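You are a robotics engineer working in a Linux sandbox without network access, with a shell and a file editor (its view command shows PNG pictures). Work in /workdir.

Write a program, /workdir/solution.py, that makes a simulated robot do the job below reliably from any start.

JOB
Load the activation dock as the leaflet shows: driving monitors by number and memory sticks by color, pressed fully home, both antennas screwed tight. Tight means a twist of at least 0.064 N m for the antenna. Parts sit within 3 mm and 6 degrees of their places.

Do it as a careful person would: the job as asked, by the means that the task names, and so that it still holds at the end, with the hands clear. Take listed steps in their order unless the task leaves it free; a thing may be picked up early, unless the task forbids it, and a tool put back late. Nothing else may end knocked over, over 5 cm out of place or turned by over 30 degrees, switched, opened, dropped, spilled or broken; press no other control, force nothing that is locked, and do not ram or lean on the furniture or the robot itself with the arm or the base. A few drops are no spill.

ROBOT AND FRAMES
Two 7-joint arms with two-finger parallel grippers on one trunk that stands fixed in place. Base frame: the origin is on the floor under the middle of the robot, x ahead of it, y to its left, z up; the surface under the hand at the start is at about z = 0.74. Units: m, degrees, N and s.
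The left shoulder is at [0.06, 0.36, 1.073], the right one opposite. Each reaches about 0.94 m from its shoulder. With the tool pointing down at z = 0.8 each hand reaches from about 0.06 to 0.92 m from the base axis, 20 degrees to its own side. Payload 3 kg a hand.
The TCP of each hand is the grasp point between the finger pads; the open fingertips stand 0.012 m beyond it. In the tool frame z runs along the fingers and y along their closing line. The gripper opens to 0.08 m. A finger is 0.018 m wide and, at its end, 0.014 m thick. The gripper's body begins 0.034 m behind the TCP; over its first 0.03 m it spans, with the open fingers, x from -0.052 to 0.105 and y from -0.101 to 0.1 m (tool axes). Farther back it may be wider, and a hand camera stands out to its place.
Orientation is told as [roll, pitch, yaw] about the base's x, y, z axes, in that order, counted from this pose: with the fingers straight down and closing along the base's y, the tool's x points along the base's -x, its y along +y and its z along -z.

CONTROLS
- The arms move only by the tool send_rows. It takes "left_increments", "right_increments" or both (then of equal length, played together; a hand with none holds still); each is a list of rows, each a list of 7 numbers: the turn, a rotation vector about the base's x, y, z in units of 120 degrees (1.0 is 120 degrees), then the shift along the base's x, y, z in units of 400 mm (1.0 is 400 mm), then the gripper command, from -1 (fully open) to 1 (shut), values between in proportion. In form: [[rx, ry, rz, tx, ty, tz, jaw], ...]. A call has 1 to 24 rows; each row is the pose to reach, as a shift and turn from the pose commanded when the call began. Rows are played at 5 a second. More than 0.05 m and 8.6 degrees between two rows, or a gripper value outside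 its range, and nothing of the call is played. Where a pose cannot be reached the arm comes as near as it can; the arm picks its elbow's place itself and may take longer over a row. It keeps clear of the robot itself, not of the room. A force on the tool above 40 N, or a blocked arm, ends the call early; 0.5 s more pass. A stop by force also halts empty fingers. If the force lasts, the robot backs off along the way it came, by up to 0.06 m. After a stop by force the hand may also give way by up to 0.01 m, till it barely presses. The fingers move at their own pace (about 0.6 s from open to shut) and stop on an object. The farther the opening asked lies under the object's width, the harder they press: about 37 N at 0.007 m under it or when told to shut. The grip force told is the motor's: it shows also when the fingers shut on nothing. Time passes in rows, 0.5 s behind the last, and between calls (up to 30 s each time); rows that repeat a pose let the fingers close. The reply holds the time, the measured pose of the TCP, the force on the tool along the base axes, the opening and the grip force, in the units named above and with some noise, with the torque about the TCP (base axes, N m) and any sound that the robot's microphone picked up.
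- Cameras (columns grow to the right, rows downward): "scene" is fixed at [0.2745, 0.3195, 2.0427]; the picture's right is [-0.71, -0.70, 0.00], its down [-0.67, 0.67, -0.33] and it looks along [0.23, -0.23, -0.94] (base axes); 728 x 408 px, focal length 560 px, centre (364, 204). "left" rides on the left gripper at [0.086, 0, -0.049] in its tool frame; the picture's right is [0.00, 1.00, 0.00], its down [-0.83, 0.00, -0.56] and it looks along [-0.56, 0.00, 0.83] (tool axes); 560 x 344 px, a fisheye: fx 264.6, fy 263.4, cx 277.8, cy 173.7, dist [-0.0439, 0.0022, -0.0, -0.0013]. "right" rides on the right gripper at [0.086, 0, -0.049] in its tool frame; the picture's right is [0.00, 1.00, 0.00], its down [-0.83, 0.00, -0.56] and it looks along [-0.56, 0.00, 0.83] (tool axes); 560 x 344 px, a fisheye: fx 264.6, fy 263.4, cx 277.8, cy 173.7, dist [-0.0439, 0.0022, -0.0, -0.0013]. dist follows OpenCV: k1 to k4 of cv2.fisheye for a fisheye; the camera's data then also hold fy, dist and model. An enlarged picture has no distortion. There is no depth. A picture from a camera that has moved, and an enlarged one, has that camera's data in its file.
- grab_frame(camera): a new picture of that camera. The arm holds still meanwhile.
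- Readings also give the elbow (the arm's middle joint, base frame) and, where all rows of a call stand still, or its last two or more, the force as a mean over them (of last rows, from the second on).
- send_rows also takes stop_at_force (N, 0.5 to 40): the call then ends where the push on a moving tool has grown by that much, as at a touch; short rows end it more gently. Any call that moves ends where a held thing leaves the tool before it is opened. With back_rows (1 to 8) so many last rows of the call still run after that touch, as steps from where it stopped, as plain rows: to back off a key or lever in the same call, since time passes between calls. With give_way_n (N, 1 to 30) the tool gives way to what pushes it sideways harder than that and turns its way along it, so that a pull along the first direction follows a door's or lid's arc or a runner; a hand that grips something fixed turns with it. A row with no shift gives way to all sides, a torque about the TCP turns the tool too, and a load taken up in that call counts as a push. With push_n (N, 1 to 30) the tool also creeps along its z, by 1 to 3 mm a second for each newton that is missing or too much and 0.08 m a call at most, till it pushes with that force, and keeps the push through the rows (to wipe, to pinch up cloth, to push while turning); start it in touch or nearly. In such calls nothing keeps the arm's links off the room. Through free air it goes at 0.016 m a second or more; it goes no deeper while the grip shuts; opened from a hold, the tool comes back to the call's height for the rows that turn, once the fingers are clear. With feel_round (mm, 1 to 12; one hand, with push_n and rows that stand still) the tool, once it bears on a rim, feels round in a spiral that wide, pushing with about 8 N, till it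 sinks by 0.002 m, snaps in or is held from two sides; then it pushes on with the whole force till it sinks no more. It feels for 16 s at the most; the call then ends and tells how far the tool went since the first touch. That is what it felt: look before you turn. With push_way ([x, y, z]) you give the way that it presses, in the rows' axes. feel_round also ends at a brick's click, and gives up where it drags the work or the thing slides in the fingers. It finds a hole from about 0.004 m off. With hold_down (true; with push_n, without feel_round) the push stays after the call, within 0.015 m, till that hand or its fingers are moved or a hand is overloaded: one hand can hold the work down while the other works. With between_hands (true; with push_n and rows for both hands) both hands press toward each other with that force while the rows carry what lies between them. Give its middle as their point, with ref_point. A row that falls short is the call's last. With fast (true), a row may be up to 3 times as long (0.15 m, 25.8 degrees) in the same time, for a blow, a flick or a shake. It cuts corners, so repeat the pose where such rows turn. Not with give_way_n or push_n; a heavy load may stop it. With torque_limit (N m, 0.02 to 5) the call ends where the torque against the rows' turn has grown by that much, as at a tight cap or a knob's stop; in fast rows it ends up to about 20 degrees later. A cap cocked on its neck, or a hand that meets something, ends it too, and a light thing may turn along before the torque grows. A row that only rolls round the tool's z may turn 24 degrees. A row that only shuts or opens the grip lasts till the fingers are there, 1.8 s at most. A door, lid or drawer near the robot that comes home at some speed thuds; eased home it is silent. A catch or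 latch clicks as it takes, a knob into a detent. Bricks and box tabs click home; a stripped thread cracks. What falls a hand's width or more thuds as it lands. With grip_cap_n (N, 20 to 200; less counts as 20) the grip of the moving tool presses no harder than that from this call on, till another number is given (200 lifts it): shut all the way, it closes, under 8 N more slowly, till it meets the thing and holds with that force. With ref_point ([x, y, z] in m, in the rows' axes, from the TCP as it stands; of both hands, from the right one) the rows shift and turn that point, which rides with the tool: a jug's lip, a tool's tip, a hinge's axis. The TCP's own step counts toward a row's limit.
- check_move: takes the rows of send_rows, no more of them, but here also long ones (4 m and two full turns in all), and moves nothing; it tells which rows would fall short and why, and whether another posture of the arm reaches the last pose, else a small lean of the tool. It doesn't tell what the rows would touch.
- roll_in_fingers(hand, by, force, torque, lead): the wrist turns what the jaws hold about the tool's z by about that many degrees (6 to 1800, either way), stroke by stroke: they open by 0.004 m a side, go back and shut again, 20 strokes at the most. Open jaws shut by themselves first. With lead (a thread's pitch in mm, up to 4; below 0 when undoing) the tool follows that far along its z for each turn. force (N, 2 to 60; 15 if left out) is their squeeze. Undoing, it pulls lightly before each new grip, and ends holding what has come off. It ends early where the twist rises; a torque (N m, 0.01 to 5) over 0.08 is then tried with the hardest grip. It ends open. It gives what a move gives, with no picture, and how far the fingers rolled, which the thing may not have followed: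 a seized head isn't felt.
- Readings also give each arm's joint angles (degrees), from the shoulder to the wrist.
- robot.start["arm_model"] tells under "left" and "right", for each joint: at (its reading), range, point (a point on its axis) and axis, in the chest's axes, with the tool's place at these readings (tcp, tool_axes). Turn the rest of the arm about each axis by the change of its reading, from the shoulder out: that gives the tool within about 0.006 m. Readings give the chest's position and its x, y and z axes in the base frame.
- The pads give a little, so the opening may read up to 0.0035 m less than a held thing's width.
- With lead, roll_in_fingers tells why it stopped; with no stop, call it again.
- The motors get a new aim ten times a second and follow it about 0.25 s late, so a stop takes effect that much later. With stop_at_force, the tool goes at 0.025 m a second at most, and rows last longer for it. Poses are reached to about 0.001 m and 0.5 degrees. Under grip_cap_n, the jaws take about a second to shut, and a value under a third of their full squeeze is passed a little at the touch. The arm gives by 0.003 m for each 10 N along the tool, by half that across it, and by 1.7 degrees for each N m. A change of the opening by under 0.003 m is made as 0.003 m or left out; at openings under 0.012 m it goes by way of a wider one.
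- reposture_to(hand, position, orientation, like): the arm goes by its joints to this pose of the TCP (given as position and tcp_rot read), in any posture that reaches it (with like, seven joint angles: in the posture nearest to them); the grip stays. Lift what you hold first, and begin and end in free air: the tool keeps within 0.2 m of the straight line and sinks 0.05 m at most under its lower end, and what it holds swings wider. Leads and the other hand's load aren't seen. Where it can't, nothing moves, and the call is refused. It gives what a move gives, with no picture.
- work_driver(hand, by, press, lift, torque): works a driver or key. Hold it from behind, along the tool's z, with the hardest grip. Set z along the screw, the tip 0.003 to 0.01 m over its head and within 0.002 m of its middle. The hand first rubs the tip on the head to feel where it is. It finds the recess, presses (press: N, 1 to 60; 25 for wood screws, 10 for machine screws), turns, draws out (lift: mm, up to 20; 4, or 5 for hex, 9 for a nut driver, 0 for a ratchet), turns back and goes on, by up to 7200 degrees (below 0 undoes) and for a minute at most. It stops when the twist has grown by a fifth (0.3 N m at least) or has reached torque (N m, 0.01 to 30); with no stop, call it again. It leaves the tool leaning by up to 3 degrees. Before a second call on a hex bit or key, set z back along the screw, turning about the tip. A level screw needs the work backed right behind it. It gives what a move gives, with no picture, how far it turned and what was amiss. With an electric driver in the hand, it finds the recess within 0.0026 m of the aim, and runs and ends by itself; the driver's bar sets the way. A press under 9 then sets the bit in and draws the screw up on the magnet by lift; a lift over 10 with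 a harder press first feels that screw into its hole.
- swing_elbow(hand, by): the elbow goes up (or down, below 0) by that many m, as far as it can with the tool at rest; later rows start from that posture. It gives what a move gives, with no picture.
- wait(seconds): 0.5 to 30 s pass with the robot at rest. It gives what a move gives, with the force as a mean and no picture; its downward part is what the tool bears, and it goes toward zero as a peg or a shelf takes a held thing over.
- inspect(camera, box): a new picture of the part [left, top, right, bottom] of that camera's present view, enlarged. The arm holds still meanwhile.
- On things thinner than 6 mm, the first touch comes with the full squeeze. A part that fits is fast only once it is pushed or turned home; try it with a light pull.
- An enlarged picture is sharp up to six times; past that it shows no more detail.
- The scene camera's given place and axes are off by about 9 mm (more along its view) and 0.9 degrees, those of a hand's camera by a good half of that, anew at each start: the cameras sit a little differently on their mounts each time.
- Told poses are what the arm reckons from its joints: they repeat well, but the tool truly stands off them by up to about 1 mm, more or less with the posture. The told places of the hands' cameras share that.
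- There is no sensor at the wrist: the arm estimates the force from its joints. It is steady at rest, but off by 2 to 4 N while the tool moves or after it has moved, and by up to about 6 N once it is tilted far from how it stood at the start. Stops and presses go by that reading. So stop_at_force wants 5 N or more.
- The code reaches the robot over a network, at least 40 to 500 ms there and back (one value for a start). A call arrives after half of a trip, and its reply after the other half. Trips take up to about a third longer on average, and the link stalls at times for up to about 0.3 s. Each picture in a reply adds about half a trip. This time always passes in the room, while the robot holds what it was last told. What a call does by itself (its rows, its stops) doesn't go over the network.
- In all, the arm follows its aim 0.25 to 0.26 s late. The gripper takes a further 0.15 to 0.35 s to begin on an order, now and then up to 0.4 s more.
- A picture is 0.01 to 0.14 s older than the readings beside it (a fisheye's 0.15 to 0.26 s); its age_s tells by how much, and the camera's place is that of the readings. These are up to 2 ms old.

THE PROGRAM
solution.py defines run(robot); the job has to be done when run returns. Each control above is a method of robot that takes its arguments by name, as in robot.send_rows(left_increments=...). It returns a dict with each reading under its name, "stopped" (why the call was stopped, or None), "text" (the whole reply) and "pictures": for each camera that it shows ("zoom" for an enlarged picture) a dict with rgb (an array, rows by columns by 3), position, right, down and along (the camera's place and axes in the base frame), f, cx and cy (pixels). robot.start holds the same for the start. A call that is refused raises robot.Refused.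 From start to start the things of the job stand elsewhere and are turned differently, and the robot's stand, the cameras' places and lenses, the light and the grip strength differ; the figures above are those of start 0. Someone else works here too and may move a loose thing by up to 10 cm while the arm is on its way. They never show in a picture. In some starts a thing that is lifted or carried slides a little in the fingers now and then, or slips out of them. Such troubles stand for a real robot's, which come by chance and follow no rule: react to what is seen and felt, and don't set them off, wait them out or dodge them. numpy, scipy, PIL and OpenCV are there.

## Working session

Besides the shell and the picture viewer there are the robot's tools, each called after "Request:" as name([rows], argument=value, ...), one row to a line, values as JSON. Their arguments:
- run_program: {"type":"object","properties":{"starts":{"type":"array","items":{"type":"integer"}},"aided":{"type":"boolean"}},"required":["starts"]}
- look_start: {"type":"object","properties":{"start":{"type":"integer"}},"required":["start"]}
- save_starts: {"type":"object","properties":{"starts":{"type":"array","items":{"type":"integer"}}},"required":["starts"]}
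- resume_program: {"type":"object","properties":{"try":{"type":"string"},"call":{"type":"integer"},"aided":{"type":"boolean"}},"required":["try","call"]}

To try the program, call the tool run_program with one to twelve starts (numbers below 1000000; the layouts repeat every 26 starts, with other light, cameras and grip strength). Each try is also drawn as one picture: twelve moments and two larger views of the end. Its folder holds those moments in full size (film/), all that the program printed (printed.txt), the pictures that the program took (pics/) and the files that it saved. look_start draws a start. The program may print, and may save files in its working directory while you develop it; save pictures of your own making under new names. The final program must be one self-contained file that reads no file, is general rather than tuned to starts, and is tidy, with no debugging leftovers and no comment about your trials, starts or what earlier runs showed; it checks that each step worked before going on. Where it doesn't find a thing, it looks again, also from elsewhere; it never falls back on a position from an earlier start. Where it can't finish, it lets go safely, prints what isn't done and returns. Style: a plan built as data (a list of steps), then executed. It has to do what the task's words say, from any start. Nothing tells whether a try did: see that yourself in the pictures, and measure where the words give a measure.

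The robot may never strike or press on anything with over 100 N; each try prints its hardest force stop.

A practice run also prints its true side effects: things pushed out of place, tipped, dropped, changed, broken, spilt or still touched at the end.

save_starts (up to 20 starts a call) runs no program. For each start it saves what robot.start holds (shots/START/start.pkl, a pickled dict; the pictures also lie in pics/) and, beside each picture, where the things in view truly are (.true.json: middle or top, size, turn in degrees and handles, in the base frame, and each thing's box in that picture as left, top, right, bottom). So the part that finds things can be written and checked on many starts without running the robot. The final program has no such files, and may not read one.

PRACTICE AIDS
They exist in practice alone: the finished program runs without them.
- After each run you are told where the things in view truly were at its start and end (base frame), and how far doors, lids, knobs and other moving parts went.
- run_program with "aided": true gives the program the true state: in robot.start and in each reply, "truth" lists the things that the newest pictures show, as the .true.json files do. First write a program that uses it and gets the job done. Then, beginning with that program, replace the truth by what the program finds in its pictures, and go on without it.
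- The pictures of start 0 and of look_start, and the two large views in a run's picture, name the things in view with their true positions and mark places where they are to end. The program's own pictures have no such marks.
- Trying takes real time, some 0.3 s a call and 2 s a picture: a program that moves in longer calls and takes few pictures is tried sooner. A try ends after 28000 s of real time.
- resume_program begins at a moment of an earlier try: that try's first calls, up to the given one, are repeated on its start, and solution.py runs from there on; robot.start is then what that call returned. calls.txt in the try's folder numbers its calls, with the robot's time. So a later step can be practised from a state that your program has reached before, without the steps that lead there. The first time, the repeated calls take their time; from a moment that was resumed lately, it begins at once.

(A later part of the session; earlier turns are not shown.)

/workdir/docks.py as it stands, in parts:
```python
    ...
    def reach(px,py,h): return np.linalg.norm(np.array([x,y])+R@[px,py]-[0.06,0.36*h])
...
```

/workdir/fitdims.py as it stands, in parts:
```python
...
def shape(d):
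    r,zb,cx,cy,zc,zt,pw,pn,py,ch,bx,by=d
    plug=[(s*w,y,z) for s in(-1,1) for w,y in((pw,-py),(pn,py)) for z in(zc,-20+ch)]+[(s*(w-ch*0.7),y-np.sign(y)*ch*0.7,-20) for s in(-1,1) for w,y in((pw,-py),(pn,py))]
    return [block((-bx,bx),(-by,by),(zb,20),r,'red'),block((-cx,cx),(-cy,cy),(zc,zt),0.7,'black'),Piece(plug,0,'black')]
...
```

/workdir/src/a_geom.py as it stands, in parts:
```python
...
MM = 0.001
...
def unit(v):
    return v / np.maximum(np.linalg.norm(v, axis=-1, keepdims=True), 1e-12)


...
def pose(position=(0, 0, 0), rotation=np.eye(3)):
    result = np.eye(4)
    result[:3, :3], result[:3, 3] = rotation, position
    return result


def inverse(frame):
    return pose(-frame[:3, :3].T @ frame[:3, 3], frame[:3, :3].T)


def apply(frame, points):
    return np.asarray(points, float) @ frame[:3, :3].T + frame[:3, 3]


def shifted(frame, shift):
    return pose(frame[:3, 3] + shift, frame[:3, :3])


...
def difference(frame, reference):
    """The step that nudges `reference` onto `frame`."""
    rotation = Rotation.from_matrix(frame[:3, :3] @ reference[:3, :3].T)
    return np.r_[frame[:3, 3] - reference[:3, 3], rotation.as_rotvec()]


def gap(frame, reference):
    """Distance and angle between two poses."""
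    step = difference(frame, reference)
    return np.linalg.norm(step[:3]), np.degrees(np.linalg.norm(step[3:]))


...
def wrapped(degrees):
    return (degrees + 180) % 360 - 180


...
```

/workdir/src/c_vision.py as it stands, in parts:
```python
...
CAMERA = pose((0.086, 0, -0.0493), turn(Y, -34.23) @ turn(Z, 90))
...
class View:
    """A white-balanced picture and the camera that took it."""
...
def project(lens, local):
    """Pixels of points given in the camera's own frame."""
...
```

View /workdir/v/a.png

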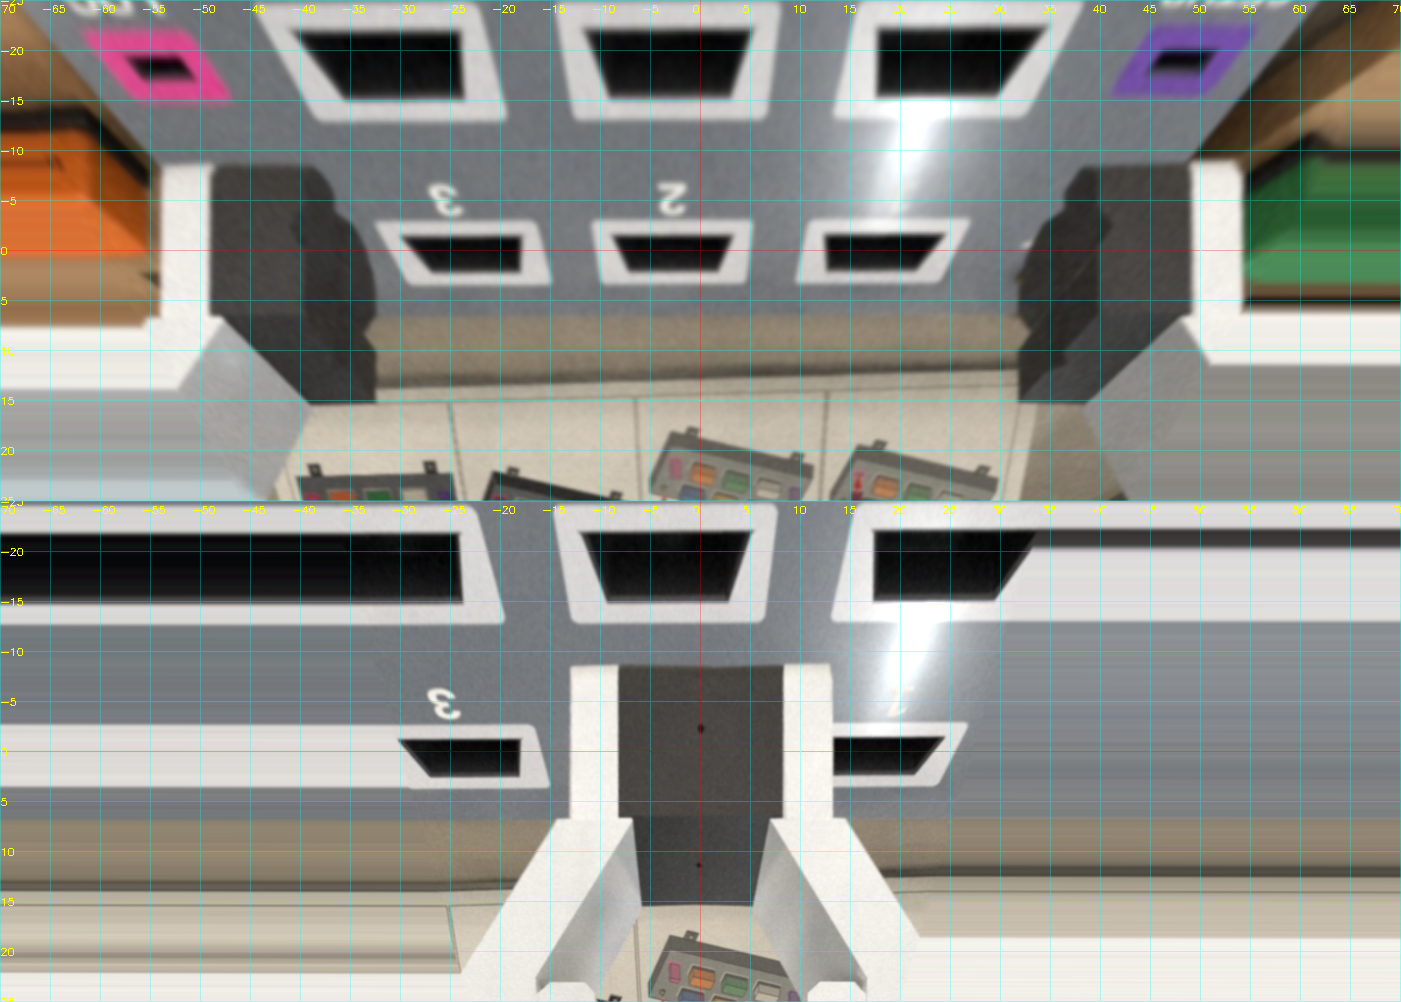

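```bash
cd /workdir; cat > src/d_arm.py <<'E'


# ---------------------------------------------------------------- the arms

DOWN = np.diag([-1.0, 1.0, -1.0])
OPEN = 0.080
ROW_SHIFT, ROW_TURN, MOST_ROWS = 0.047, 8.3, 24


class Trouble(Exception):
    """A step did not work out; it may be tried again."""


def tool_pose(position, yaw=0.0, pitch=0.0, roll=0.0):
    """A tool pose; a pitch above 0 raises the camera's side."""
    rotation = Rotation.from_euler("xyz", (roll, pitch, yaw), degrees=True).as_matrix()
    return pose(position, rotation @ DOWN)


def tool_angles(tool):
    """Yaw, pitch and roll."""
    return Rotation.from_matrix(tool[:3, :3] @ DOWN).as_euler("xyz", degrees=True)[::-1]


class Arm:
    """One arm with its gripper and camera."""

    def __init__(self, robot, side, readings):
        self.robot, self.side, self.readings = robot, side, readings
        self.sign = 1 if side == "left" else -1
        self.shoulder = np.array([0.06, 0.36 * self.sign, 1.073])
        self.lens = robot.start["pictures"][side]
        self.white, self.mount = 180.0, np.eye(4)
        self.opening = OPEN
        self.offsets = [View(self.lens).tool[:3, 3] - self.reading("position")]

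    def call(self, control, **arguments):
        reply = getattr(self.robot, control)(**arguments)
        self.readings.update(reply)
        return reply

    def reading(self, name):
        return np.array(self.readings[f"{self.side}_{name}"], float)

    @property
    def tool(self):
        """The tool's pose, told so that it agrees with the camera's."""
        position = self.reading("position") + np.mean(self.offsets[-12:], axis=0)
        return tool_pose(position, *self.reading("tcp_rot")[::-1])

    @property
    def width(self):
        return float(self.reading("width"))

    # -- reach

    def stretch(self, tool):
        """The distance from shoulder to wrist that a pose asks for."""
        way = tool[:3, 2]
        span = tool[:3, 3] - 0.207 * way - self.shoulder
        return np.linalg.norm(span - 0.088 * unit(span - (span @ way) * way))

    def twist(self, tool):
        """The last joint's angle for a pose, counted from the middle of its range."""
        span = tool[:3, 3] - 0.207 * tool[:3, 2] - self.shoulder
        outward = unit(span * (1, 1, 0))
        local = np.cross(np.cross(Z, outward), tool[:3, 2]) @ tool[:3, :3]
        return wrapped(np.degrees(np.arctan2(-local[1], local[0])) + 45 * self.sign)

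    def strain(self, tool):
        """0 for a comfortable pose, 1 and more for one that is out of reach."""
        stretch = self.stretch(tool)
        return max(0, (stretch - 0.66) / 0.052, (0.30 - stretch) / 0.05,
                   (abs(self.twist(tool)) - 125) / 30)

    # -- moving

    def rows(self, waypoints, start=None):
        start = self.tool if start is None else start
        jaw = float(np.clip(1 - 2 * self.opening / OPEN, -1, 1))
        steps = (difference(point, start) for point in waypoints)
        return [[*map(float, np.degrees(step[3:]) / 120), *map(float, step[:3] / 0.4), jaw]
                for step in steps]

    def follow(self, waypoints, **options):
        """Plays waypoints; returns why the robot stopped early, if it did."""
        for first in range(0, len(waypoints), MOST_ROWS - 3):
            rows = self.rows(waypoints[first:first + MOST_ROWS - 3])
            stopped = self.call("send_rows", **{f"{self.side}_increments": rows}, **options)["stopped"]
            if stopped:
                return stopped
        return None

    def line(self, start, end, pace=1.0):
        """Waypoints along a straight line; the hand turns the way round that its wrist allows."""
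        first, last = tool_angles(start), tool_angles(end)
        swing = self.twist(end) - self.twist(start)
        last[0] = first[0] + swing + wrapped(last[0] - first[0] - swing)
        shift = end[:3, 3] - start[:3, 3]
        count = int(np.ceil(max(np.linalg.norm(shift) / ROW_SHIFT,
                                np.linalg.norm(last - first) / ROW_TURN, 1e-6) / pace))
        return [tool_pose(start[:3, 3] + share * shift, *(first + share * (last - first)))
                for share in np.arange(1, count + 1) / count]

    def move(self, *stops, pace=1.0):
        """Goes through the poses in straight lines."""
        waypoints = []
        for start, end in zip((self.tool, *stops), stops):
            waypoints += self.line(start, end, pace)
        stopped = self.follow(waypoints)
        distance, angle = gap(self.tool, stops[-1])
        if stopped or distance > 8 * MM or angle > 3:
            raise Trouble(f"the {self.side} arm fell short by {distance / MM:.0f} mm and "
                          f"{angle:.0f} degrees ({stopped or 'out of reach'})")

    def settle(self, target):
        """Takes out what is left of the way to a pose."""
        for _ in range(3):
            distance, angle = gap(self.tool, target)
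            if distance < 0.35 * MM and angle < 0.3:
                return
            self.move(target)

    def set_opening(self, opening, **options):
        self.opening = opening
        self.follow([self.tool], **options)

    # -- looking

    def snap(self):
        """The camera's whole view."""
        return self.view_of(self.call("grab_frame", camera=self.side)["pictures"][self.side])

    def zoom(self, points):
        """An enlarged view that takes in the points."""
        camera = self.tool @ CAMERA @ self.mount
        pixels = project(self.lens, apply(inverse(camera), points))
        size = np.array(self.lens["rgb"].shape[1::-1])
        half = np.maximum(np.ptp(pixels, axis=0) / 2, 40)
        middle = np.clip((pixels.min(axis=0) + pixels.max(axis=0)) / 2, 40, size - 40)
        box = np.r_[np.maximum(middle - half, 0), np.minimum(middle + half, size)]
        reply = self.call("inspect", camera=self.side, box=[int(round(edge)) for edge in box])
        return self.view_of(reply["pictures"]["zoom"])

    def view_of(self, picture):
        view = View(picture, self.white, self.mount)
        self.offsets.append(view.tool[:3, 3] - self.reading("position"))
        return view
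E
cat > mk.sh <<'E'
#!/bin/bash
# mk.sh body.py : library + an experiment
cat src/a_geom.py src/b_model.py src/c_vision.py src/d_arm.py $@ > solution.py
E
chmod +x mk.sh; cat > body.py <<'E'
import pickle,time
def run(robot):
    rd=dict(robot.start); A={s:Arm(robot,s,rd) for s in('left','right')}
    log=[]; c=np.array([0.632,0.038,0.776])
    corners=c+np.array([[x,y,0] for x in(-.06,.06) for y in(-.15,.15)])
    for s,a in A.items(): a.move(tool_pose((0.42,0.5*a.sign,1.02)))
    for s,a in A.items():
        g=a.sign
        for off,yaw,pitch,roll in [((-0.09,0.11,0.15),0,0,0),((-0.09,-0.08,0.15),0,0,0),((0.05,0,0.17),0,35,0),((-0.17,0,0.1),0,-22,0),((-0.05,0.04,0.2),-90,5,0),((0.06,0,0.17),-90,25,0),((0.07,0.02,0.14),-180,0,0),((-0.02,0.02,0.18),-180,32,0),((0,-0.06,0.2),70,5,0),((-0.06,0.08,0.17),0,5,-25)]:
            T=tool_pose(c+np.array(off)*(1,g,1),yaw*g,pitch,roll*g)
            try: a.move(T)
            except Trouble as e: print(e)
            e1=difference(a.tool,T)/MM; a.move(T); e2=difference(a.tool,T)/MM
            v=a.zoom(corners); log.append(('dock',s,v.lens))
            print(s,off,yaw,pitch,'J',a.reading('joint angles'),'twist %.0f stretch %.3f'%(a.twist(T),a.stretch(T)),e1.round(1),e2.round(1),(difference(v.tool,T)/MM).round(1))
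        a.move(tool_pose(c+(-0.17,0,0.13),0,25*0))
        for w in (0.08,0.04,0.0):
            a.set_opening(w); 
            v=a.zoom(apply(a.tool,[(x,y*(w/2+0.012),z) for x in(-.014,.014) for y in(-1,1) for z in(-.01,.016)])); log.append(('fing',s,v.lens,a.width))
        a.opening=OPEN; a.move(tool_pose((0.42,0.5*a.sign,1.02)))
    pickle.dump(log,open('log.pkl','wb'))
E
./mk.sh body.py
```

```text
(no output)
```

Request:
run_program(starts=[4,30], aided=true)

```text
start 4: the program crashed; ended at 15 s after 10 calls; force stops 0; side effects: none; picture: runs/008_start4/film.png
truly, at the start (base frame, m): driving monitor middle [0.498, -0.025, 0.752], turned 76.0 degrees; driving monitor middle [0.773, 0.146, 0.752], turned -104.0 degrees; driving monitor middle [0.752, -0.123, 0.752], turned -108.0 degrees; driving monitor middle [0.448, 0.136, 0.752], turned -45.0 degrees; driving monitor middle [0.621, 0.208, 0.76], turned 1.0 degrees; driving monitor middle [0.578, -0.192, 0.768], turned -98.0 degrees; memory stick middle [0.535, -0.241, 0.773], turned -98.0 degrees; memory stick middle [0.596, 0.322, 0.773], turned -86.0 degrees; antenna middle [0.605, -0.251, 0.778], turned -98.0 degrees; antenna middle [0.666, 0.327, 0.778], turned -86.0 degrees; plug-in holder middle [0.575, -0.213, 0.75], turned -98.0 degrees; display sign middle [0.51, -0.445, 0.76], turned -96.0 degrees; umbrella canopy middle [0.66, -0.43, 0.768], turned -90.0 degrees; plug-in holder middle [0.634, 0.292, 0.75], turned -86.0 degrees; foot ring middle [0.47, -0.585, 0.745], turned -90.0 degrees; leaflet middle [0.925, 0.064, 0.873], turned -93.0 degrees
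truly, at the end (base frame, m): driving monitor middle [0.498, -0.025, 0.752], turned 76.0 degrees; driving monitor middle [0.773, 0.146, 0.752], turned -104.0 degrees; driving monitor middle [0.752, -0.123, 0.752], turned -108.0 degrees; driving monitor middle [0.448, 0.136, 0.752], turned -45.0 degrees; driving monitor middle [0.621, 0.208, 0.76], turned 1.0 degrees; driving monitor middle [0.578, -0.192, 0.768], turned -98.0 degrees; memory stick middle [0.535, -0.241, 0.773], turned -98.0 degrees; memory stick middle [0.596, 0.322, 0.773], turned -86.0 degrees; antenna middle [0.605, -0.251, 0.778], turned -98.0 degrees; antenna middle [0.666, 0.327, 0.778], turned -86.0 degrees; leaflet middle [0.925, 0.064, 0.873], turned -93.0 degrees; display sign middle [0.51, -0.445, 0.76], turned -96.0 degrees; foot ring middle [0.47, -0.585, 0.745], turned -90.0 degrees; plug-in holder middle [0.575, -0.213, 0.75], turned -98.0 degrees; plug-in holder middle [0.634, 0.292, 0.75], turned -86.0 degrees; umbrella canopy middle [0.66, -0.43, 0.768], turned -90.0 degrees
left (-0.09, 0.11, 0.15) 0 0 J [ 19.3   8.5   4.3 131.4  -1.   40.2  24.3] twist 21 stretch 0.443 [-0.8 -0.8  0.2  3.5  1.7  1.7] [0.2 1.  0.1 0.  0.  0. ] [-0.1  1.1  0.4 -1.3  0.1  0.9]
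left (-0.09, -0.08, 0.15) 0 0 J [ 33.2  23.2   7.  109.6  -3.7  47.   42.3] twist 5 stretch 0.543 [-0.1 -0.1 -0.4  3.5  1.7  1.7] [-0.5 -0.  -0.2 -5.2 -5.2 -0. ] [-0.5  0.1 -0.1 -6.7 -5.4  0.8]
the left arm fell short by 14 mm and 3 degrees (out of reach)
Traceback (most recent call last):
  File "solution.py", line 629, in run
    e1=difference(a.tool,T)/MM; a.move(T); e2=difference(a.tool,T)/MM
                                ~~~~~~^^^
  File "solution.py", line 581, in move
    raise Trouble(f"the {self.side} arm fell short by {distance / MM:.0f} mm and "
<run_path>.Trouble: the left arm fell short by 15 mm and 3 degrees (out of reach)

start 30: the program crashed; ended at 16 s after 10 calls; force stops 0; side effects: none; picture: runs/008_start30/film.png
truly, at the start (base frame, m): driving monitor middle [0.498, -0.025, 0.752], turned 76.0 degrees; driving monitor middle [0.773, 0.146, 0.752], turned -104.0 degrees; driving monitor middle [0.752, -0.123, 0.752], turned -108.0 degrees; driving monitor middle [0.448, 0.136, 0.752], turned -45.0 degrees; driving monitor middle [0.621, 0.208, 0.76], turned 1.0 degrees; driving monitor middle [0.578, -0.192, 0.768], turned -98.0 degrees; memory stick middle [0.535, -0.241, 0.773], turned -98.0 degrees; memory stick middle [0.596, 0.322, 0.773], turned -86.0 degrees; antenna middle [0.605, -0.251, 0.778], turned -98.0 degrees; antenna middle [0.666, 0.327, 0.778], turned -86.0 degrees; plug-in holder middle [0.575, -0.213, 0.75], turned -98.0 degrees; plug-in holder middle [0.634, 0.292, 0.75], turned -86.0 degrees; umbrella canopy middle [0.66, -0.43, 0.768], turned -90.0 degrees; display sign middle [0.51, -0.445, 0.76], turned -96.0 degrees; leaflet middle [0.925, 0.064, 0.873], turned -93.0 degrees
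truly, at the end (base frame, m): driving monitor middle [0.498, -0.025, 0.752], turned 76.0 degrees; driving monitor middle [0.773, 0.146, 0.752], turned -104.0 degrees; driving monitor middle [0.752, -0.123, 0.752], turned -108.0 degrees; driving monitor middle [0.448, 0.136, 0.752], turned -45.0 degrees; driving monitor middle [0.621, 0.208, 0.76], turned 1.0 degrees; driving monitor middle [0.578, -0.192, 0.768], turned -98.0 degrees; memory stick middle [0.535, -0.241, 0.773], turned -98.0 degrees; memory stick middle [0.596, 0.322, 0.773], turned -86.0 degrees; antenna middle [0.605, -0.251, 0.778], turned -98.0 degrees; antenna middle [0.666, 0.327, 0.778], turned -86.0 degrees; leaflet middle [0.925, 0.064, 0.873], turned -93.0 degrees; display sign middle [0.51, -0.445, 0.76], turned -96.0 degrees; foot ring middle [0.47, -0.585, 0.745], turned -90.0 degrees; plug-in holder middle [0.634, 0.292, 0.75], turned -86.0 degrees; plug-in holder middle [0.575, -0.213, 0.75], turned -98.0 degrees; umbrella canopy middle [0.66, -0.43, 0.768], turned -90.0 degrees
left (-0.09, 0.11, 0.15) 0 0 J [ 12.5   8.5  11.2 131.6  -2.6  40.2  25.4] twist 21 stretch 0.443 [ 0.  -0.3 -0.4  1.7 -0.  -1.7] [-0.5  0.9  0.5  0.   0.  -1.7] [-0.5  0.7  0.3  0.1 -0.7 -0.1]
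left (-0.09, -0.08, 0.15) 0 0 J [ 25.6  23.8  15.2 109.4  -8.   47.6  45.1] twist 5 stretch 0.543 [-0.1  0.2 -0.6 -1.7 -0.   3.5] [-0.1  0.   0.2 -5.2 -1.7  1.7] [ 0.1  0.1  0.2 -5.6 -1.8  3. ]
the left arm fell short by 15 mm and 3 degrees (out of reach)
Traceback (most recent call last):
  File "solution.py", line 629, in run
    e1=difference(a.tool,T)/MM; a.move(T); e2=difference(a.tool,T)/MM
                                ~~~~~~^^^
  File "solution.py", line 581, in move
    raise Trouble(f"the {self.side} arm fell short by {distance / MM:.0f} mm and "
<run_path>.Trouble: the left arm fell short by 14 mm and 3 degrees (out of reach)
```

```bash
cd /workdir; sed -i 's/np.arctan2(-local\[1\], local\[0\])/np.arctan2(local[1], local[0])/' src/d_arm.py
python3 - <<'E'
s=open('body.py').read()
s=s.replace('((0.05,0,0.17),0,35,0)','((0.0,0.04,0.17),0,30,0)')
s=s.replace("""            try: a.move(T)
            except Trouble as e: print(e)
            e1=difference(a.tool,T)/MM; a.move(T); e2=difference(a.tool,T)/MM
""","""            try: a.move(T)
            except Trouble as e: print(e)
            e1=difference(a.tool,T)/MM; a.call('wait',seconds=0.7); e2=difference(a.tool,T)/MM
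""")
s=s.replace("        a.opening=OPEN;","""        T=a.tool
        for k in range(8):
            if k%2: a.call('wait',seconds=1.0)
            else: a.follow([shifted(a.tool,np.array([1,1,1])*MM*[0.5,0.5,-1,0][k//2])])
            print((difference(a.tool,T)/MM).round(1),a.reading('ft_force'))
        a.opening=OPEN;""")
open('body.py','w').write(s)
E
./mk.sh body.py
```

```text
(no output)
```

Request:
run_program(starts=[4,32], aided=true)

```text
start 4: the program ran to its end; ended at 129 s after 96 calls; force stops 0; side effects: none; picture: runs/009_start4/film.png
truly, at the start (base frame, m): driving monitor middle [0.498, -0.025, 0.752], turned 76.0 degrees; driving monitor middle [0.773, 0.146, 0.752], turned -104.0 degrees; driving monitor middle [0.752, -0.123, 0.752], turned -108.0 degrees; driving monitor middle [0.448, 0.136, 0.752], turned -45.0 degrees; driving monitor middle [0.621, 0.208, 0.76], turned 1.0 degrees; driving monitor middle [0.578, -0.192, 0.768], turned -98.0 degrees; memory stick middle [0.535, -0.241, 0.773], turned -98.0 degrees; memory stick middle [0.596, 0.322, 0.773], turned -86.0 degrees; antenna middle [0.605, -0.251, 0.778], turned -98.0 degrees; antenna middle [0.666, 0.327, 0.778], turned -86.0 degrees; plug-in holder middle [0.575, -0.213, 0.75], turned -98.0 degrees; display sign middle [0.51, -0.445, 0.76], turned -96.0 degrees; umbrella canopy middle [0.66, -0.43, 0.768], turned -90.0 degrees; plug-in holder middle [0.634, 0.292, 0.75], turned -86.0 degrees; foot ring middle [0.47, -0.585, 0.745], turned -90.0 degrees; leaflet middle [0.925, 0.064, 0.873], turned -93.0 degrees
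truly, at the end (base frame, m): driving monitor middle [0.498, -0.025, 0.752], turned 76.0 degrees; driving monitor middle [0.773, 0.146, 0.752], turned -104.0 degrees; driving monitor middle [0.752, -0.123, 0.752], turned -108.0 degrees; driving monitor middle [0.448, 0.136, 0.752], turned -45.0 degrees; driving monitor middle [0.621, 0.208, 0.76], turned 1.0 degrees; driving monitor middle [0.578, -0.192, 0.768], turned -98.0 degrees; memory stick middle [0.535, -0.241, 0.773], turned -98.0 degrees; memory stick middle [0.596, 0.322, 0.773], turned -86.0 degrees; antenna middle [0.605, -0.251, 0.778], turned -98.0 degrees; antenna middle [0.666, 0.327, 0.778], turned -86.0 degrees; display sign middle [0.51, -0.445, 0.76], turned -96.0 degrees; foot ring middle [0.47, -0.585, 0.745], turned -90.0 degrees; umbrella canopy middle [0.66, -0.43, 0.768], turned -90.0 degrees; display base middle [0.62, -0.645, 0.759], turned -90.0 degrees; plug-in holder middle [0.634, 0.292, 0.75], turned -86.0 degrees; plug-in holder middle [0.575, -0.213, 0.75], turned -98.0 degrees
2]
[ 0.  -0.3  0.   0.   0.   0. ] [-1.2 -0.1  1.5]
[ 0.  -0.3  0.   0.   0.   0. ] [-1.1 -0.1  1.5]
[ 0.  -0.3  0.   0.   0.   0. ] [-1.3 -0.2  1.5]
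[ 0.  -0.3  0.   0.   0.   0. ] [-1.3 -0.1  1.4]
right (-0.09, 0.11, 0.15) 0 0 J [ 15.2  13.7  15.7 124.7  -5.5  42.2  34.6] twist -76 stretch 0.477 [-0.8 -1.9  0.   1.7 -1.7  0. ] [-0.9 -1.9 -0.1  0.  -1.7  0. ] [-0.9 -1.8 -0.4 -0.7 -1.1 -0.1]
right (-0.09, -0.08, 0.15) 0 0 J [ 30.2  32.5  17.1  95.9 -11.4  53.2  51.6] twist -90 stretch 0.594 [-0.3  0.3 -1.   0.   0.   0. ] [-0.2  0.  -0.4  1.7 -1.7  0. ] [-0.4 -0.2 -0.7 -0.1 -0.7  0.1]
right (0.0, 0.04, 0.17) 0 30 J [17.5 51.6 18.1 58.7  1.4 97.1 32.2] twist -70 stretch 0.691 [-0.6  1.3  0.6 -3.   1.7  0. ] [-0.4  1.2  0.9 -1.5  1.7 -0.9] [-0.4  1.2  0.9 -2.9  1.1 -1.1]
right (-0.17, 0, 0.1) 0 -22 J [ 42.9  17.6   1.3 130.9 -46.   21.7  85.7] twist -94 stretch 0.429 [ 0.1 -0.6 -0.7  1.6 -1.7  2.4] [ 0.5  0.2 -0.5 -0.   1.7  1.7] [ 0.7  0.4 -0.3 -1.3  2.7  2.3]
right (-0.05, 0.04, 0.2) -90 5 J [  9.   24.2  29.8 102.9 -18.5  60.2 -43.3] twist 9 stretch 0.567 [-0.2 -0.3 -0.1 -1.7 -3.5  3.8] [-0.5  0.1  0.2 -1.7 -3.5  2.1] [-0.5  0.1  0.2 -3.3 -3.4  2. ]
right (0.06, 0, 0.17) -90 25 J [ 31.6  64.5  17.2  35.5 -34.   98.2 -48. ] twist 5 stretch 0.717 [-0.3  0.2 -0.1  5.2  3.2 -5. ] [-0.1 -0.1  0.3  3.5  1.6 -6. ] [-0.2 -0.4  0.2  2.5  2.  -5.7]
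right (0.07, 0.02, 0.14) -180 0 J [   3.5   52.9   40.9   73.   -34.9   66.2 -133.5] twist 105 stretch 0.659 [ 0.4  0.7  0.   0.  -5.2  5.2] [ 0.4  0.5 -0.2  0.  -5.2  3.5] [ 0.3  0.5 -0.4 -1.1 -5.1  3.8]
right (-0.02, 0.02, 0.18) -180 32 J [  5.1  24.5  32.3 113.5 -63.9  32.8 -95.9] twist 99 stretch 0.502 [-0.2 -1.1 -0.   1.5 -5.2 -4.3] [ 0.1 -0.7 -0.3 -0.  -0.  -3.5] [ 0.3 -1.   0.1 -1.4 -0.1 -2.8]
right (0, -0.06, 0.2) 70 5 J [ 31.2  37.8   8.8  78.4  -1.   62.6 108.3] twist -152 stretch 0.648 [-0.2  0.3  0.4 -4.3 -3.4  3.3] [-0.   0.3  0.5 -2.7 -2.8  5.1] [ 0.   0.6  0.7 -4.2 -2.6  4.4]
right (-0.06, 0.08, 0.17) 0 5 J [ -3.1  18.4  31.8 120.4  24.1  38.9   9.8] twist -71 stretch 0.492 [-0.  -0.4 -0.1  1.7 -0.  -1.9] [-0.1 -0.2 -0.2  1.7 -0.  -1.9] [-0.3 -0.   0.3 -0.1  0.5 -2. ]
[0.8 0.9 1.1 0.  0.  0. ] [ 2.4 -1.2 -0.6]
[0.7 0.8 1.  0.  0.  0. ] [ 2.4 -1.3 -0.6]
[1.5 1.4 1.1 0.  0.  0. ] [ 2.1 -1.2 -0.7]
[1.3 1.3 1.3 0.  0.  0. ] [ 2.  -1.2 -0.7]
[0.4 0.5 0.2 0.  0.  0. ] [ 2.7 -1.2 -0.1]
[0.4 0.5 0.2 0.  0.  0. ] [ 2.8 -1.2 -0.1]
[0.4 0.6 0.3 0.  0.  0. ] [ 2.8 -1.2 -0.2]
[0.4 0.5 0.2 0.  0.  0. ] [ 2.8 -1.1 -0.1]

start 32: the program ran to its end; ended at 130 s after 96 calls; force stops 0; side effects: none; picture: runs/009_start32/film.png
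truly, at the start (base frame, m): driving monitor middle [0.471, -0.105, 0.752], turned -76.0 degrees; driving monitor middle [0.797, 0.201, 0.752], turned -143.0 degrees; driving monitor middle [0.677, -0.126, 0.76], turned 0.0 degrees; driving monitor middle [0.501, 0.097, 0.752], turned 164.0 degrees; driving monitor middle [0.606, 0.276, 0.768], turned -96.0 degrees; driving monitor middle [0.607, -0.213, 0.768], turned -95.0 degrees; memory stick middle [0.568, -0.264, 0.773], turned -95.0 degrees; memory stick middle [0.577, 0.334, 0.773], turned -96.0 degrees; antenna middle [0.637, -0.27, 0.778], turned -95.0 degrees; antenna middle [0.647, 0.326, 0.778], turned -96.0 degrees; plug-in holder middle [0.605, -0.234, 0.75], turned -95.0 degrees; plug-in holder middle [0.608, 0.297, 0.75], turned -96.0 degrees; umbrella canopy middle [0.66, -0.43, 0.768], turned -90.0 degrees; display sign middle [0.51, -0.445, 0.76], turned -96.0 degrees; leaflet middle [0.907, -0.063, 0.873], turned -87.0 degrees
truly, at the end (base frame, m): driving monitor middle [0.471, -0.105, 0.752], turned -76.0 degrees; driving monitor middle [0.797, 0.201, 0.752], turned -143.0 degrees; driving monitor middle [0.677, -0.126, 0.76], turned 0.0 degrees; driving monitor middle [0.501, 0.097, 0.752], turned 164.0 degrees; driving monitor middle [0.606, 0.276, 0.768], turned -96.0 degrees; driving monitor middle [0.607, -0.213, 0.768], turned -95.0 degrees; memory stick middle [0.568, -0.264, 0.773], turned -95.0 degrees; memory stick middle [0.577, 0.334, 0.773], turned -96.0 degrees; antenna middle [0.637, -0.27, 0.778], turned -95.0 degrees; antenna middle [0.647, 0.326, 0.778], turned -96.0 degrees; display sign middle [0.51, -0.445, 0.76], turned -96.0 degrees; foot ring middle [0.47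, -0.585, 0.745], turned -90.0 degrees; umbrella canopy middle [0.66, -0.43, 0.768], turned -90.0 degrees; display base middle [0.62, -0.645, 0.759], turned -90.0 degrees; plug-in holder middle [0.608, 0.297, 0.75], turned -96.0 degrees; plug-in holder middle [0.605, -0.234, 0.75], turned -95.0 degrees
 0.   0. ] [-0.4  0.6 -0.2]
[ 0.   0.1 -0.3  0.   0.   0. ] [-0.5  0.6 -0.2]
[ 0.   0.2 -0.3  0.   0.   0. ] [-0.4  0.6 -0.2]
[ 0.   0.1 -0.3  0.   0.   0. ] [-0.5  0.5 -0.1]
right (-0.09, 0.11, 0.15) 0 0 J [ 16.1  13.8  14.9 124.2  -5.2  42.6  34.3] twist -76 stretch 0.477 [ 0.4 -1.4  0.5  0.   0.   1.7] [ 0.3 -1.4  0.4  0.   0.   1.7] [ 0.2 -1.3  0.8 -0.6  0.5  2.6]
right (-0.09, -0.08, 0.15) 0 0 J [ 30.8  32.5  16.5  95.7 -10.9  53.4  51.3] twist -90 stretch 0.594 [-0.9  0.6 -0.2 -3.5  1.7  1.7] [-0.9  0.1  0.1  0.   0.   1.7] [-0.9  0.2  0.2 -0.2  0.4  2.4]
right (0.0, 0.04, 0.17) 0 30 J [18.1 52.  17.4 57.9  1.8 97.5 32.5] twist -70 stretch 0.691 [ 0.6  1.5  0.2 -6.   1.8 -8.7] [ 0.6  1.6  0.2 -6.   1.8 -8.7] [ 0.3  1.7  0.1 -6.7  2.5 -6.5]
right (-0.17, 0, 0.1) 0 -22 J [ 43.9  17.5   0.5 131.  -46.   21.6  85.9] twist -94 stretch 0.429 [-0.7  0.2  0.3  1.6 -5.2  2.4] [-0.5  0.5  0.1  0.  -1.7  3.5] [-0.2  0.5  0.2 -0.8 -0.9  4.3]
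right (-0.05, 0.04, 0.2) -90 5 J [  9.6  24.1  29.1 102.9 -18.1  60.  -43.6] twist 9 stretch 0.567 [ 0.1 -0.4  0.   0.  -1.7  7.1] [-0.1 -0.3 -0.2  0.  -3.5  2. ] [-0.1 -0.7 -0.4 -0.5 -3.3  2.7]
right (0.06, 0, 0.17) -90 25 J [ 31.9  64.7  16.7  35.1 -33.6  98.2 -48.6] twist 5 stretch 0.717 [ 0.3 -0.5 -0.   3.5  4.8  1.3] [ 0.3 -0.5 -0.   3.5  4.8  1.3] [-0.1 -0.7 -0.   3.3  4.6  2.8]
right (0.07, 0.02, 0.14) -180 0 J [   4.7   51.9   38.6   73.3  -32.9   65.4 -133.8] twist 105 stretch 0.659 [-0.1  0.3 -0.2  1.7 -5.2 -1.7] [ 0.2  0.2 -0.  -0.  -5.2 -7. ] [ 0.3 -0.3  0.   0.6 -5.8 -5.1]
right (-0.02, 0.02, 0.18) -180 32 J [  7.6  23.9  29.5 113.6 -62.1  31.7 -97.1] twist 99 stretch 0.502 [-0.6 -0.6  0.1 -0.   1.7  3.5] [-0.1 -0.7 -0.1 -0.   3.5  3.5] [ 0.3 -0.7 -0.2 -0.5  3.5  3.9]
right (0, -0.06, 0.2) 70 5 J [ 33.8  37.8   5.4  78.1   1.4  62.7 107.1] twist -152 stretch 0.648 [ 0.7  0.7  0.4 -2.7 -2.8 -1.9] [ 0.7  0.5  0.3 -2.7 -2.8  3.3] [ 0.6  0.5 -0.2 -2.3 -2.2  3.9]
right (-0.06, 0.08, 0.17) 0 5 J [  1.5  17.7  27.1 120.   26.3  39.6   8.3] twist -71 stretch 0.492 [-0.2 -0.2  0.3  1.7 -1.8 -7.1] [-0.3  0.3  0.2  0.   0.   0. ] [-0.5  0.7  0.5  0.2  0.3  1.6]
[0.2 1.1 1.  0.  0.  0. ] [-0.1 -0.2 -0.8]
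[0.2 1.  0.9 0.  0.  0. ] [-0.2  0.  -0.7]
[0.2 1.  0.9 0.  0.  0. ] [-0.1 -0.2 -0.8]
[0.2 1.  0.9 0.  0.  0. ] [-0.1 -0.2 -0.7]
[-0.3 -0.1 -0.3  0.   0.   0. ] [-0.9 -0.3 -0.4]
[-0.3  0.  -0.2  0.   0.   0. ] [-1.  -0.3 -0.4]
[-0.3  0.  -0.2  0.   0.   0. ] [-1.  -0.3 -0.4]
[-0.3  0.  -0.2  0.   0.   0. ] [-0.9 -0.3 -0.5]
```

```bash
cd /workdir; cat runs/009_start4/printed.txt; ls -la --time-style=full-iso runs/009_*/{solution.py,log.pkl}
```

```text
left (-0.09, 0.11, 0.15) 0 0 J [ 19.4   8.5   4.3 131.3  -1.   40.2  24.5] twist 69 stretch 0.443 [-0.8 -0.8  0.2  3.5  1.7  1.7] [-0.3 -0.5 -0.1  0.   0.   0. ] [-0.2 -0.6  0.3 -1.4  0.4  0.8]
left (-0.09, -0.08, 0.15) 0 0 J [ 33.2  23.3   6.9 109.4  -3.7  47.6  42.1] twist 85 stretch 0.543 [-0.1  1.5 -0.1  0.   0.   0. ] [ 0.   1.5 -0.1  0.   0.   0. ] [-0.2  1.8 -0.1 -1.2  0.5  0.7]
left (0.0, 0.04, 0.17) 0 30 J [18.  41.8  6.7 73.4  7.3 92.5 22.5] twist 65 stretch 0.660 [ 0.  -1.2  1.1 -1.5 -1.7 -2.6] [ 0.2 -1.1  1.1 -1.5 -3.5 -0.9] [-0.  -1.2  1.3 -2.8 -2.8 -1.3]
left (-0.17, 0, 0.1) 0 -22 J [ 46.   11.5  -9.7 141.4 -48.7  14.3  83.2] twist 88 stretch 0.373 [-0.3  1.1 -1.2 -4.9  5.2  5. ] [-0.2  0.9 -1.  -4.9  5.2  5. ] [-0.3  0.9 -1.1 -6.3  5.8  4.9]
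left (-0.05, 0.04, 0.2) -90 5 J [ 13.4  15.4  16.9 113.1 -11.   54.7 -53.9] twist -15 stretch 0.526 [ 0.5 -0.4  0.5 -1.8 -7.  -4.1] [ 0.7 -0.3  0.5 -1.8 -7.  -5.8] [ 0.5  0.   0.5 -1.9 -7.2 -4.6]
left (0.06, 0, 0.17) -90 25 J [ 26.   46.3  10.2  67.2 -27.8  83.1 -48.4] twist -9 stretch 0.672 [-0.3 -0.4 -0.2 -3.5  9.5  6.2] [-0.4 -0.5 -0.3 -1.8  4.7  5.7] [-0.4  0.1 -0.5 -2.7  3.7  5.1]
left (0.07, 0.02, 0.14) -180 0 J [   0.9   42.1   30.9   86.2  -23.6   58.  -142.1] twist -110 stretch 0.623 [-0.1  0.6  0.3 -7.  -1.7 -3.5] [ 0.1  1.   0.1 -7.  -1.8  1.7] [ 0.4  0.6  0.2 -8.4 -2.1  2.4]
left (-0.02, 0.02, 0.18) -180 32 J [  10.1   16.2   18.   123.3  -58.9   21.6 -102.2] twist -105 stretch 0.457 [-0.2 -0.8 -0.6  1.5 -1.8 -6.1] [-0.1 -0.8 -0.6  3.  -0.  -5.1] [-0.1 -0.7 -0.3  1.8 -0.4 -5. ]
left (0, -0.06, 0.2) 70 5 J [35.3 28.9 -3.2 92.4  7.6 57.7 98.4] twist 147 stretch 0.605 [ 0.2  0.6  0.  -0.6 -1.6  0.2] [ 0.3  0.6  0.2 -0.6 -1.6 -1.6] [ 0.1  0.5  0.3 -2.1 -2.3 -1.3]
left (-0.06, 0.08, 0.17) 0 5 J [ 10.   12.   10.5 124.8  34.   44.2  -3.7] twist 63 stretch 0.466 [-0.5 -0.8  0.7 -1.7 -1.7 -3.3] [-0.5 -1.1  0.6 -0.  -1.7 -1.7] [-0.5 -1.2  0.6 -2.4 -1.4 -1.8]
[0. 0. 0. 0. 0. 0.] [-0.9  0.3  0.7]
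[0. 0. 0. 0. 0. 0.] [-0.8  0.1  0.6]
[0.9 0.7 1.1 0.  0.  0. ] [-1.6 -0.2  0.3]
[0.9 0.6 1.1 0.  0.  0. ] [-1.7 -0.3  0.2]
[ 0.  -0.3  0.   0.   0.   0. ] [-1.2 -0.1  1.5]
[ 0.  -0.3  0.   0.   0.   0. ] [-1.1 -0.1  1.5]
[ 0.  -0.3  0.   0.   0.   0. ] [-1.3 -0.2  1.5]
[ 0.  -0.3  0.   0.   0.   0. ] [-1.3 -0.1  1.4]
right (-0.09, 0.11, 0.15) 0 0 J [ 15.2  13.7  15.7 124.7  -5.5  42.2  34.6] twist -76 stretch 0.477 [-0.8 -1.9  0.   1.7 -1.7  0. ] [-0.9 -1.9 -0.1  0.  -1.7  0. ] [-0.9 -1.8 -0.4 -0.7 -1.1 -0.1]
right (-0.09, -0.08, 0.15) 0 0 J [ 30.2  32.5  17.1  95.9 -11.4  53.2  51.6] twist -90 stretch 0.594 [-0.3  0.3 -1.   0.   0.   0. ] [-0.2  0.  -0.4  1.7 -1.7  0. ] [-0.4 -0.2 -0.7 -0.1 -0.7  0.1]
right (0.0, 0.04, 0.17) 0 30 J [17.5 51.6 18.1 58.7  1.4 97.1 32.2] twist -70 stretch 0.691 [-0.6  1.3  0.6 -3.   1.7  0. ] [-0.4  1.2  0.9 -1.5  1.7 -0.9] [-0.4  1.2  0.9 -2.9  1.1 -1.1]
right (-0.17, 0, 0.1) 0 -22 J [ 42.9  17.6   1.3 130.9 -46.   21.7  85.7] twist -94 stretch 0.429 [ 0.1 -0.6 -0.7  1.6 -1.7  2.4] [ 0.5  0.2 -0.5 -0.   1.7  1.7] [ 0.7  0.4 -0.3 -1.3  2.7  2.3]
right (-0.05, 0.04, 0.2) -90 5 J [  9.   24.2  29.8 102.9 -18.5  60.2 -43.3] twist 9 stretch 0.567 [-0.2 -0.3 -0.1 -1.7 -3.5  3.8] [-0.5  0.1  0.2 -1.7 -3.5  2.1] [-0.5  0.1  0.2 -3.3 -3.4  2. ]
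right (0.06, 0, 0.17) -90 25 J [ 31.6  64.5  17.2  35.5 -34.   98.2 -48. ] twist 5 stretch 0.717 [-0.3  0.2 -0.1  5.2  3.2 -5. ] [-0.1 -0.1  0.3  3.5  1.6 -6. ] [-0.2 -0.4  0.2  2.5  2.  -5.7]
right (0.07, 0.02, 0.14) -180 0 J [   3.5   52.9   40.9   73.   -34.9   66.2 -133.5] twist 105 stretch 0.659 [ 0.4  0.7  0.   0.  -5.2  5.2] [ 0.4  0.5 -0.2  0.  -5.2  3.5] [ 0.3  0.5 -0.4 -1.1 -5.1  3.8]
right (-0.02, 0.02, 0.18) -180 32 J [  5.1  24.5  32.3 113.5 -63.9  32.8 -95.9] twist 99 stretch 0.502 [-0.2 -1.1 -0.   1.5 -5.2 -4.3] [ 0.1 -0.7 -0.3 -0.  -0.  -3.5] [ 0.3 -1.   0.1 -1.4 -0.1 -2.8]
right (0, -0.06, 0.2) 70 5 J [ 31.2  37.8   8.8  78.4  -1.   62.6 108.3] twist -152 stretch 0.648 [-0.2  0.3  0.4 -4.3 -3.4  3.3] [-0.   0.3  0.5 -2.7 -2.8  5.1] [ 0.   0.6  0.7 -4.2 -2.6  4.4]
right (-0.06, 0.08, 0.17) 0 5 J [ -3.1  18.4  31.8 120.4  24.1  38.9   9.8] twist -71 stretch 0.492 [-0.  -0.4 -0.1  1.7 -0.  -1.9] [-0.1 -0.2 -0.2  1.7 -0.  -1.9] [-0.3 -0.   0.3 -0.1  0.5 -2. ]
[0.8 0.9 1.1 0.  0.  0. ] [ 2.4 -1.2 -0.6]
[0.7 0.8 1.  0.  0.  0. ] [ 2.4 -1.3 -0.6]
[1.5 1.4 1.1 0.  0.  0. ] [ 2.1 -1.2 -0.7]
[1.3 1.3 1.3 0.  0.  0. ] [ 2.  -1.2 -0.7]
[0.4 0.5 0.2 0.  0.  0. ] [ 2.7 -1.2 -0.1]
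[0.4 0.5 0.2 0.  0.  0. ] [ 2.8 -1.2 -0.1]
[0.4 0.6 0.3 0.  0.  0. ] [ 2.8 -1.2 -0.2]
[0.4 0.5 0.2 0.  0.  0. ] [ 2.8 -1.1 -0.1]
-rw-r--r-- 1 agent agent 24470612 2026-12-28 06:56:30.138944227 +0000 runs/009_start32/log.pkl
-rw-r--r-- 1 agent agent    28232 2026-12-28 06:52:03.616719980 +0000 runs/009_start32/solution.py
-rw-r--r-- 1 agent agent 24470612 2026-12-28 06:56:32.674944334 +0000 runs/009_start4/log.pkl
-rw-r--r-- 1 agent agent    28232 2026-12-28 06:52:03.793240026 +0000 runs/009_start4/solution.py
```

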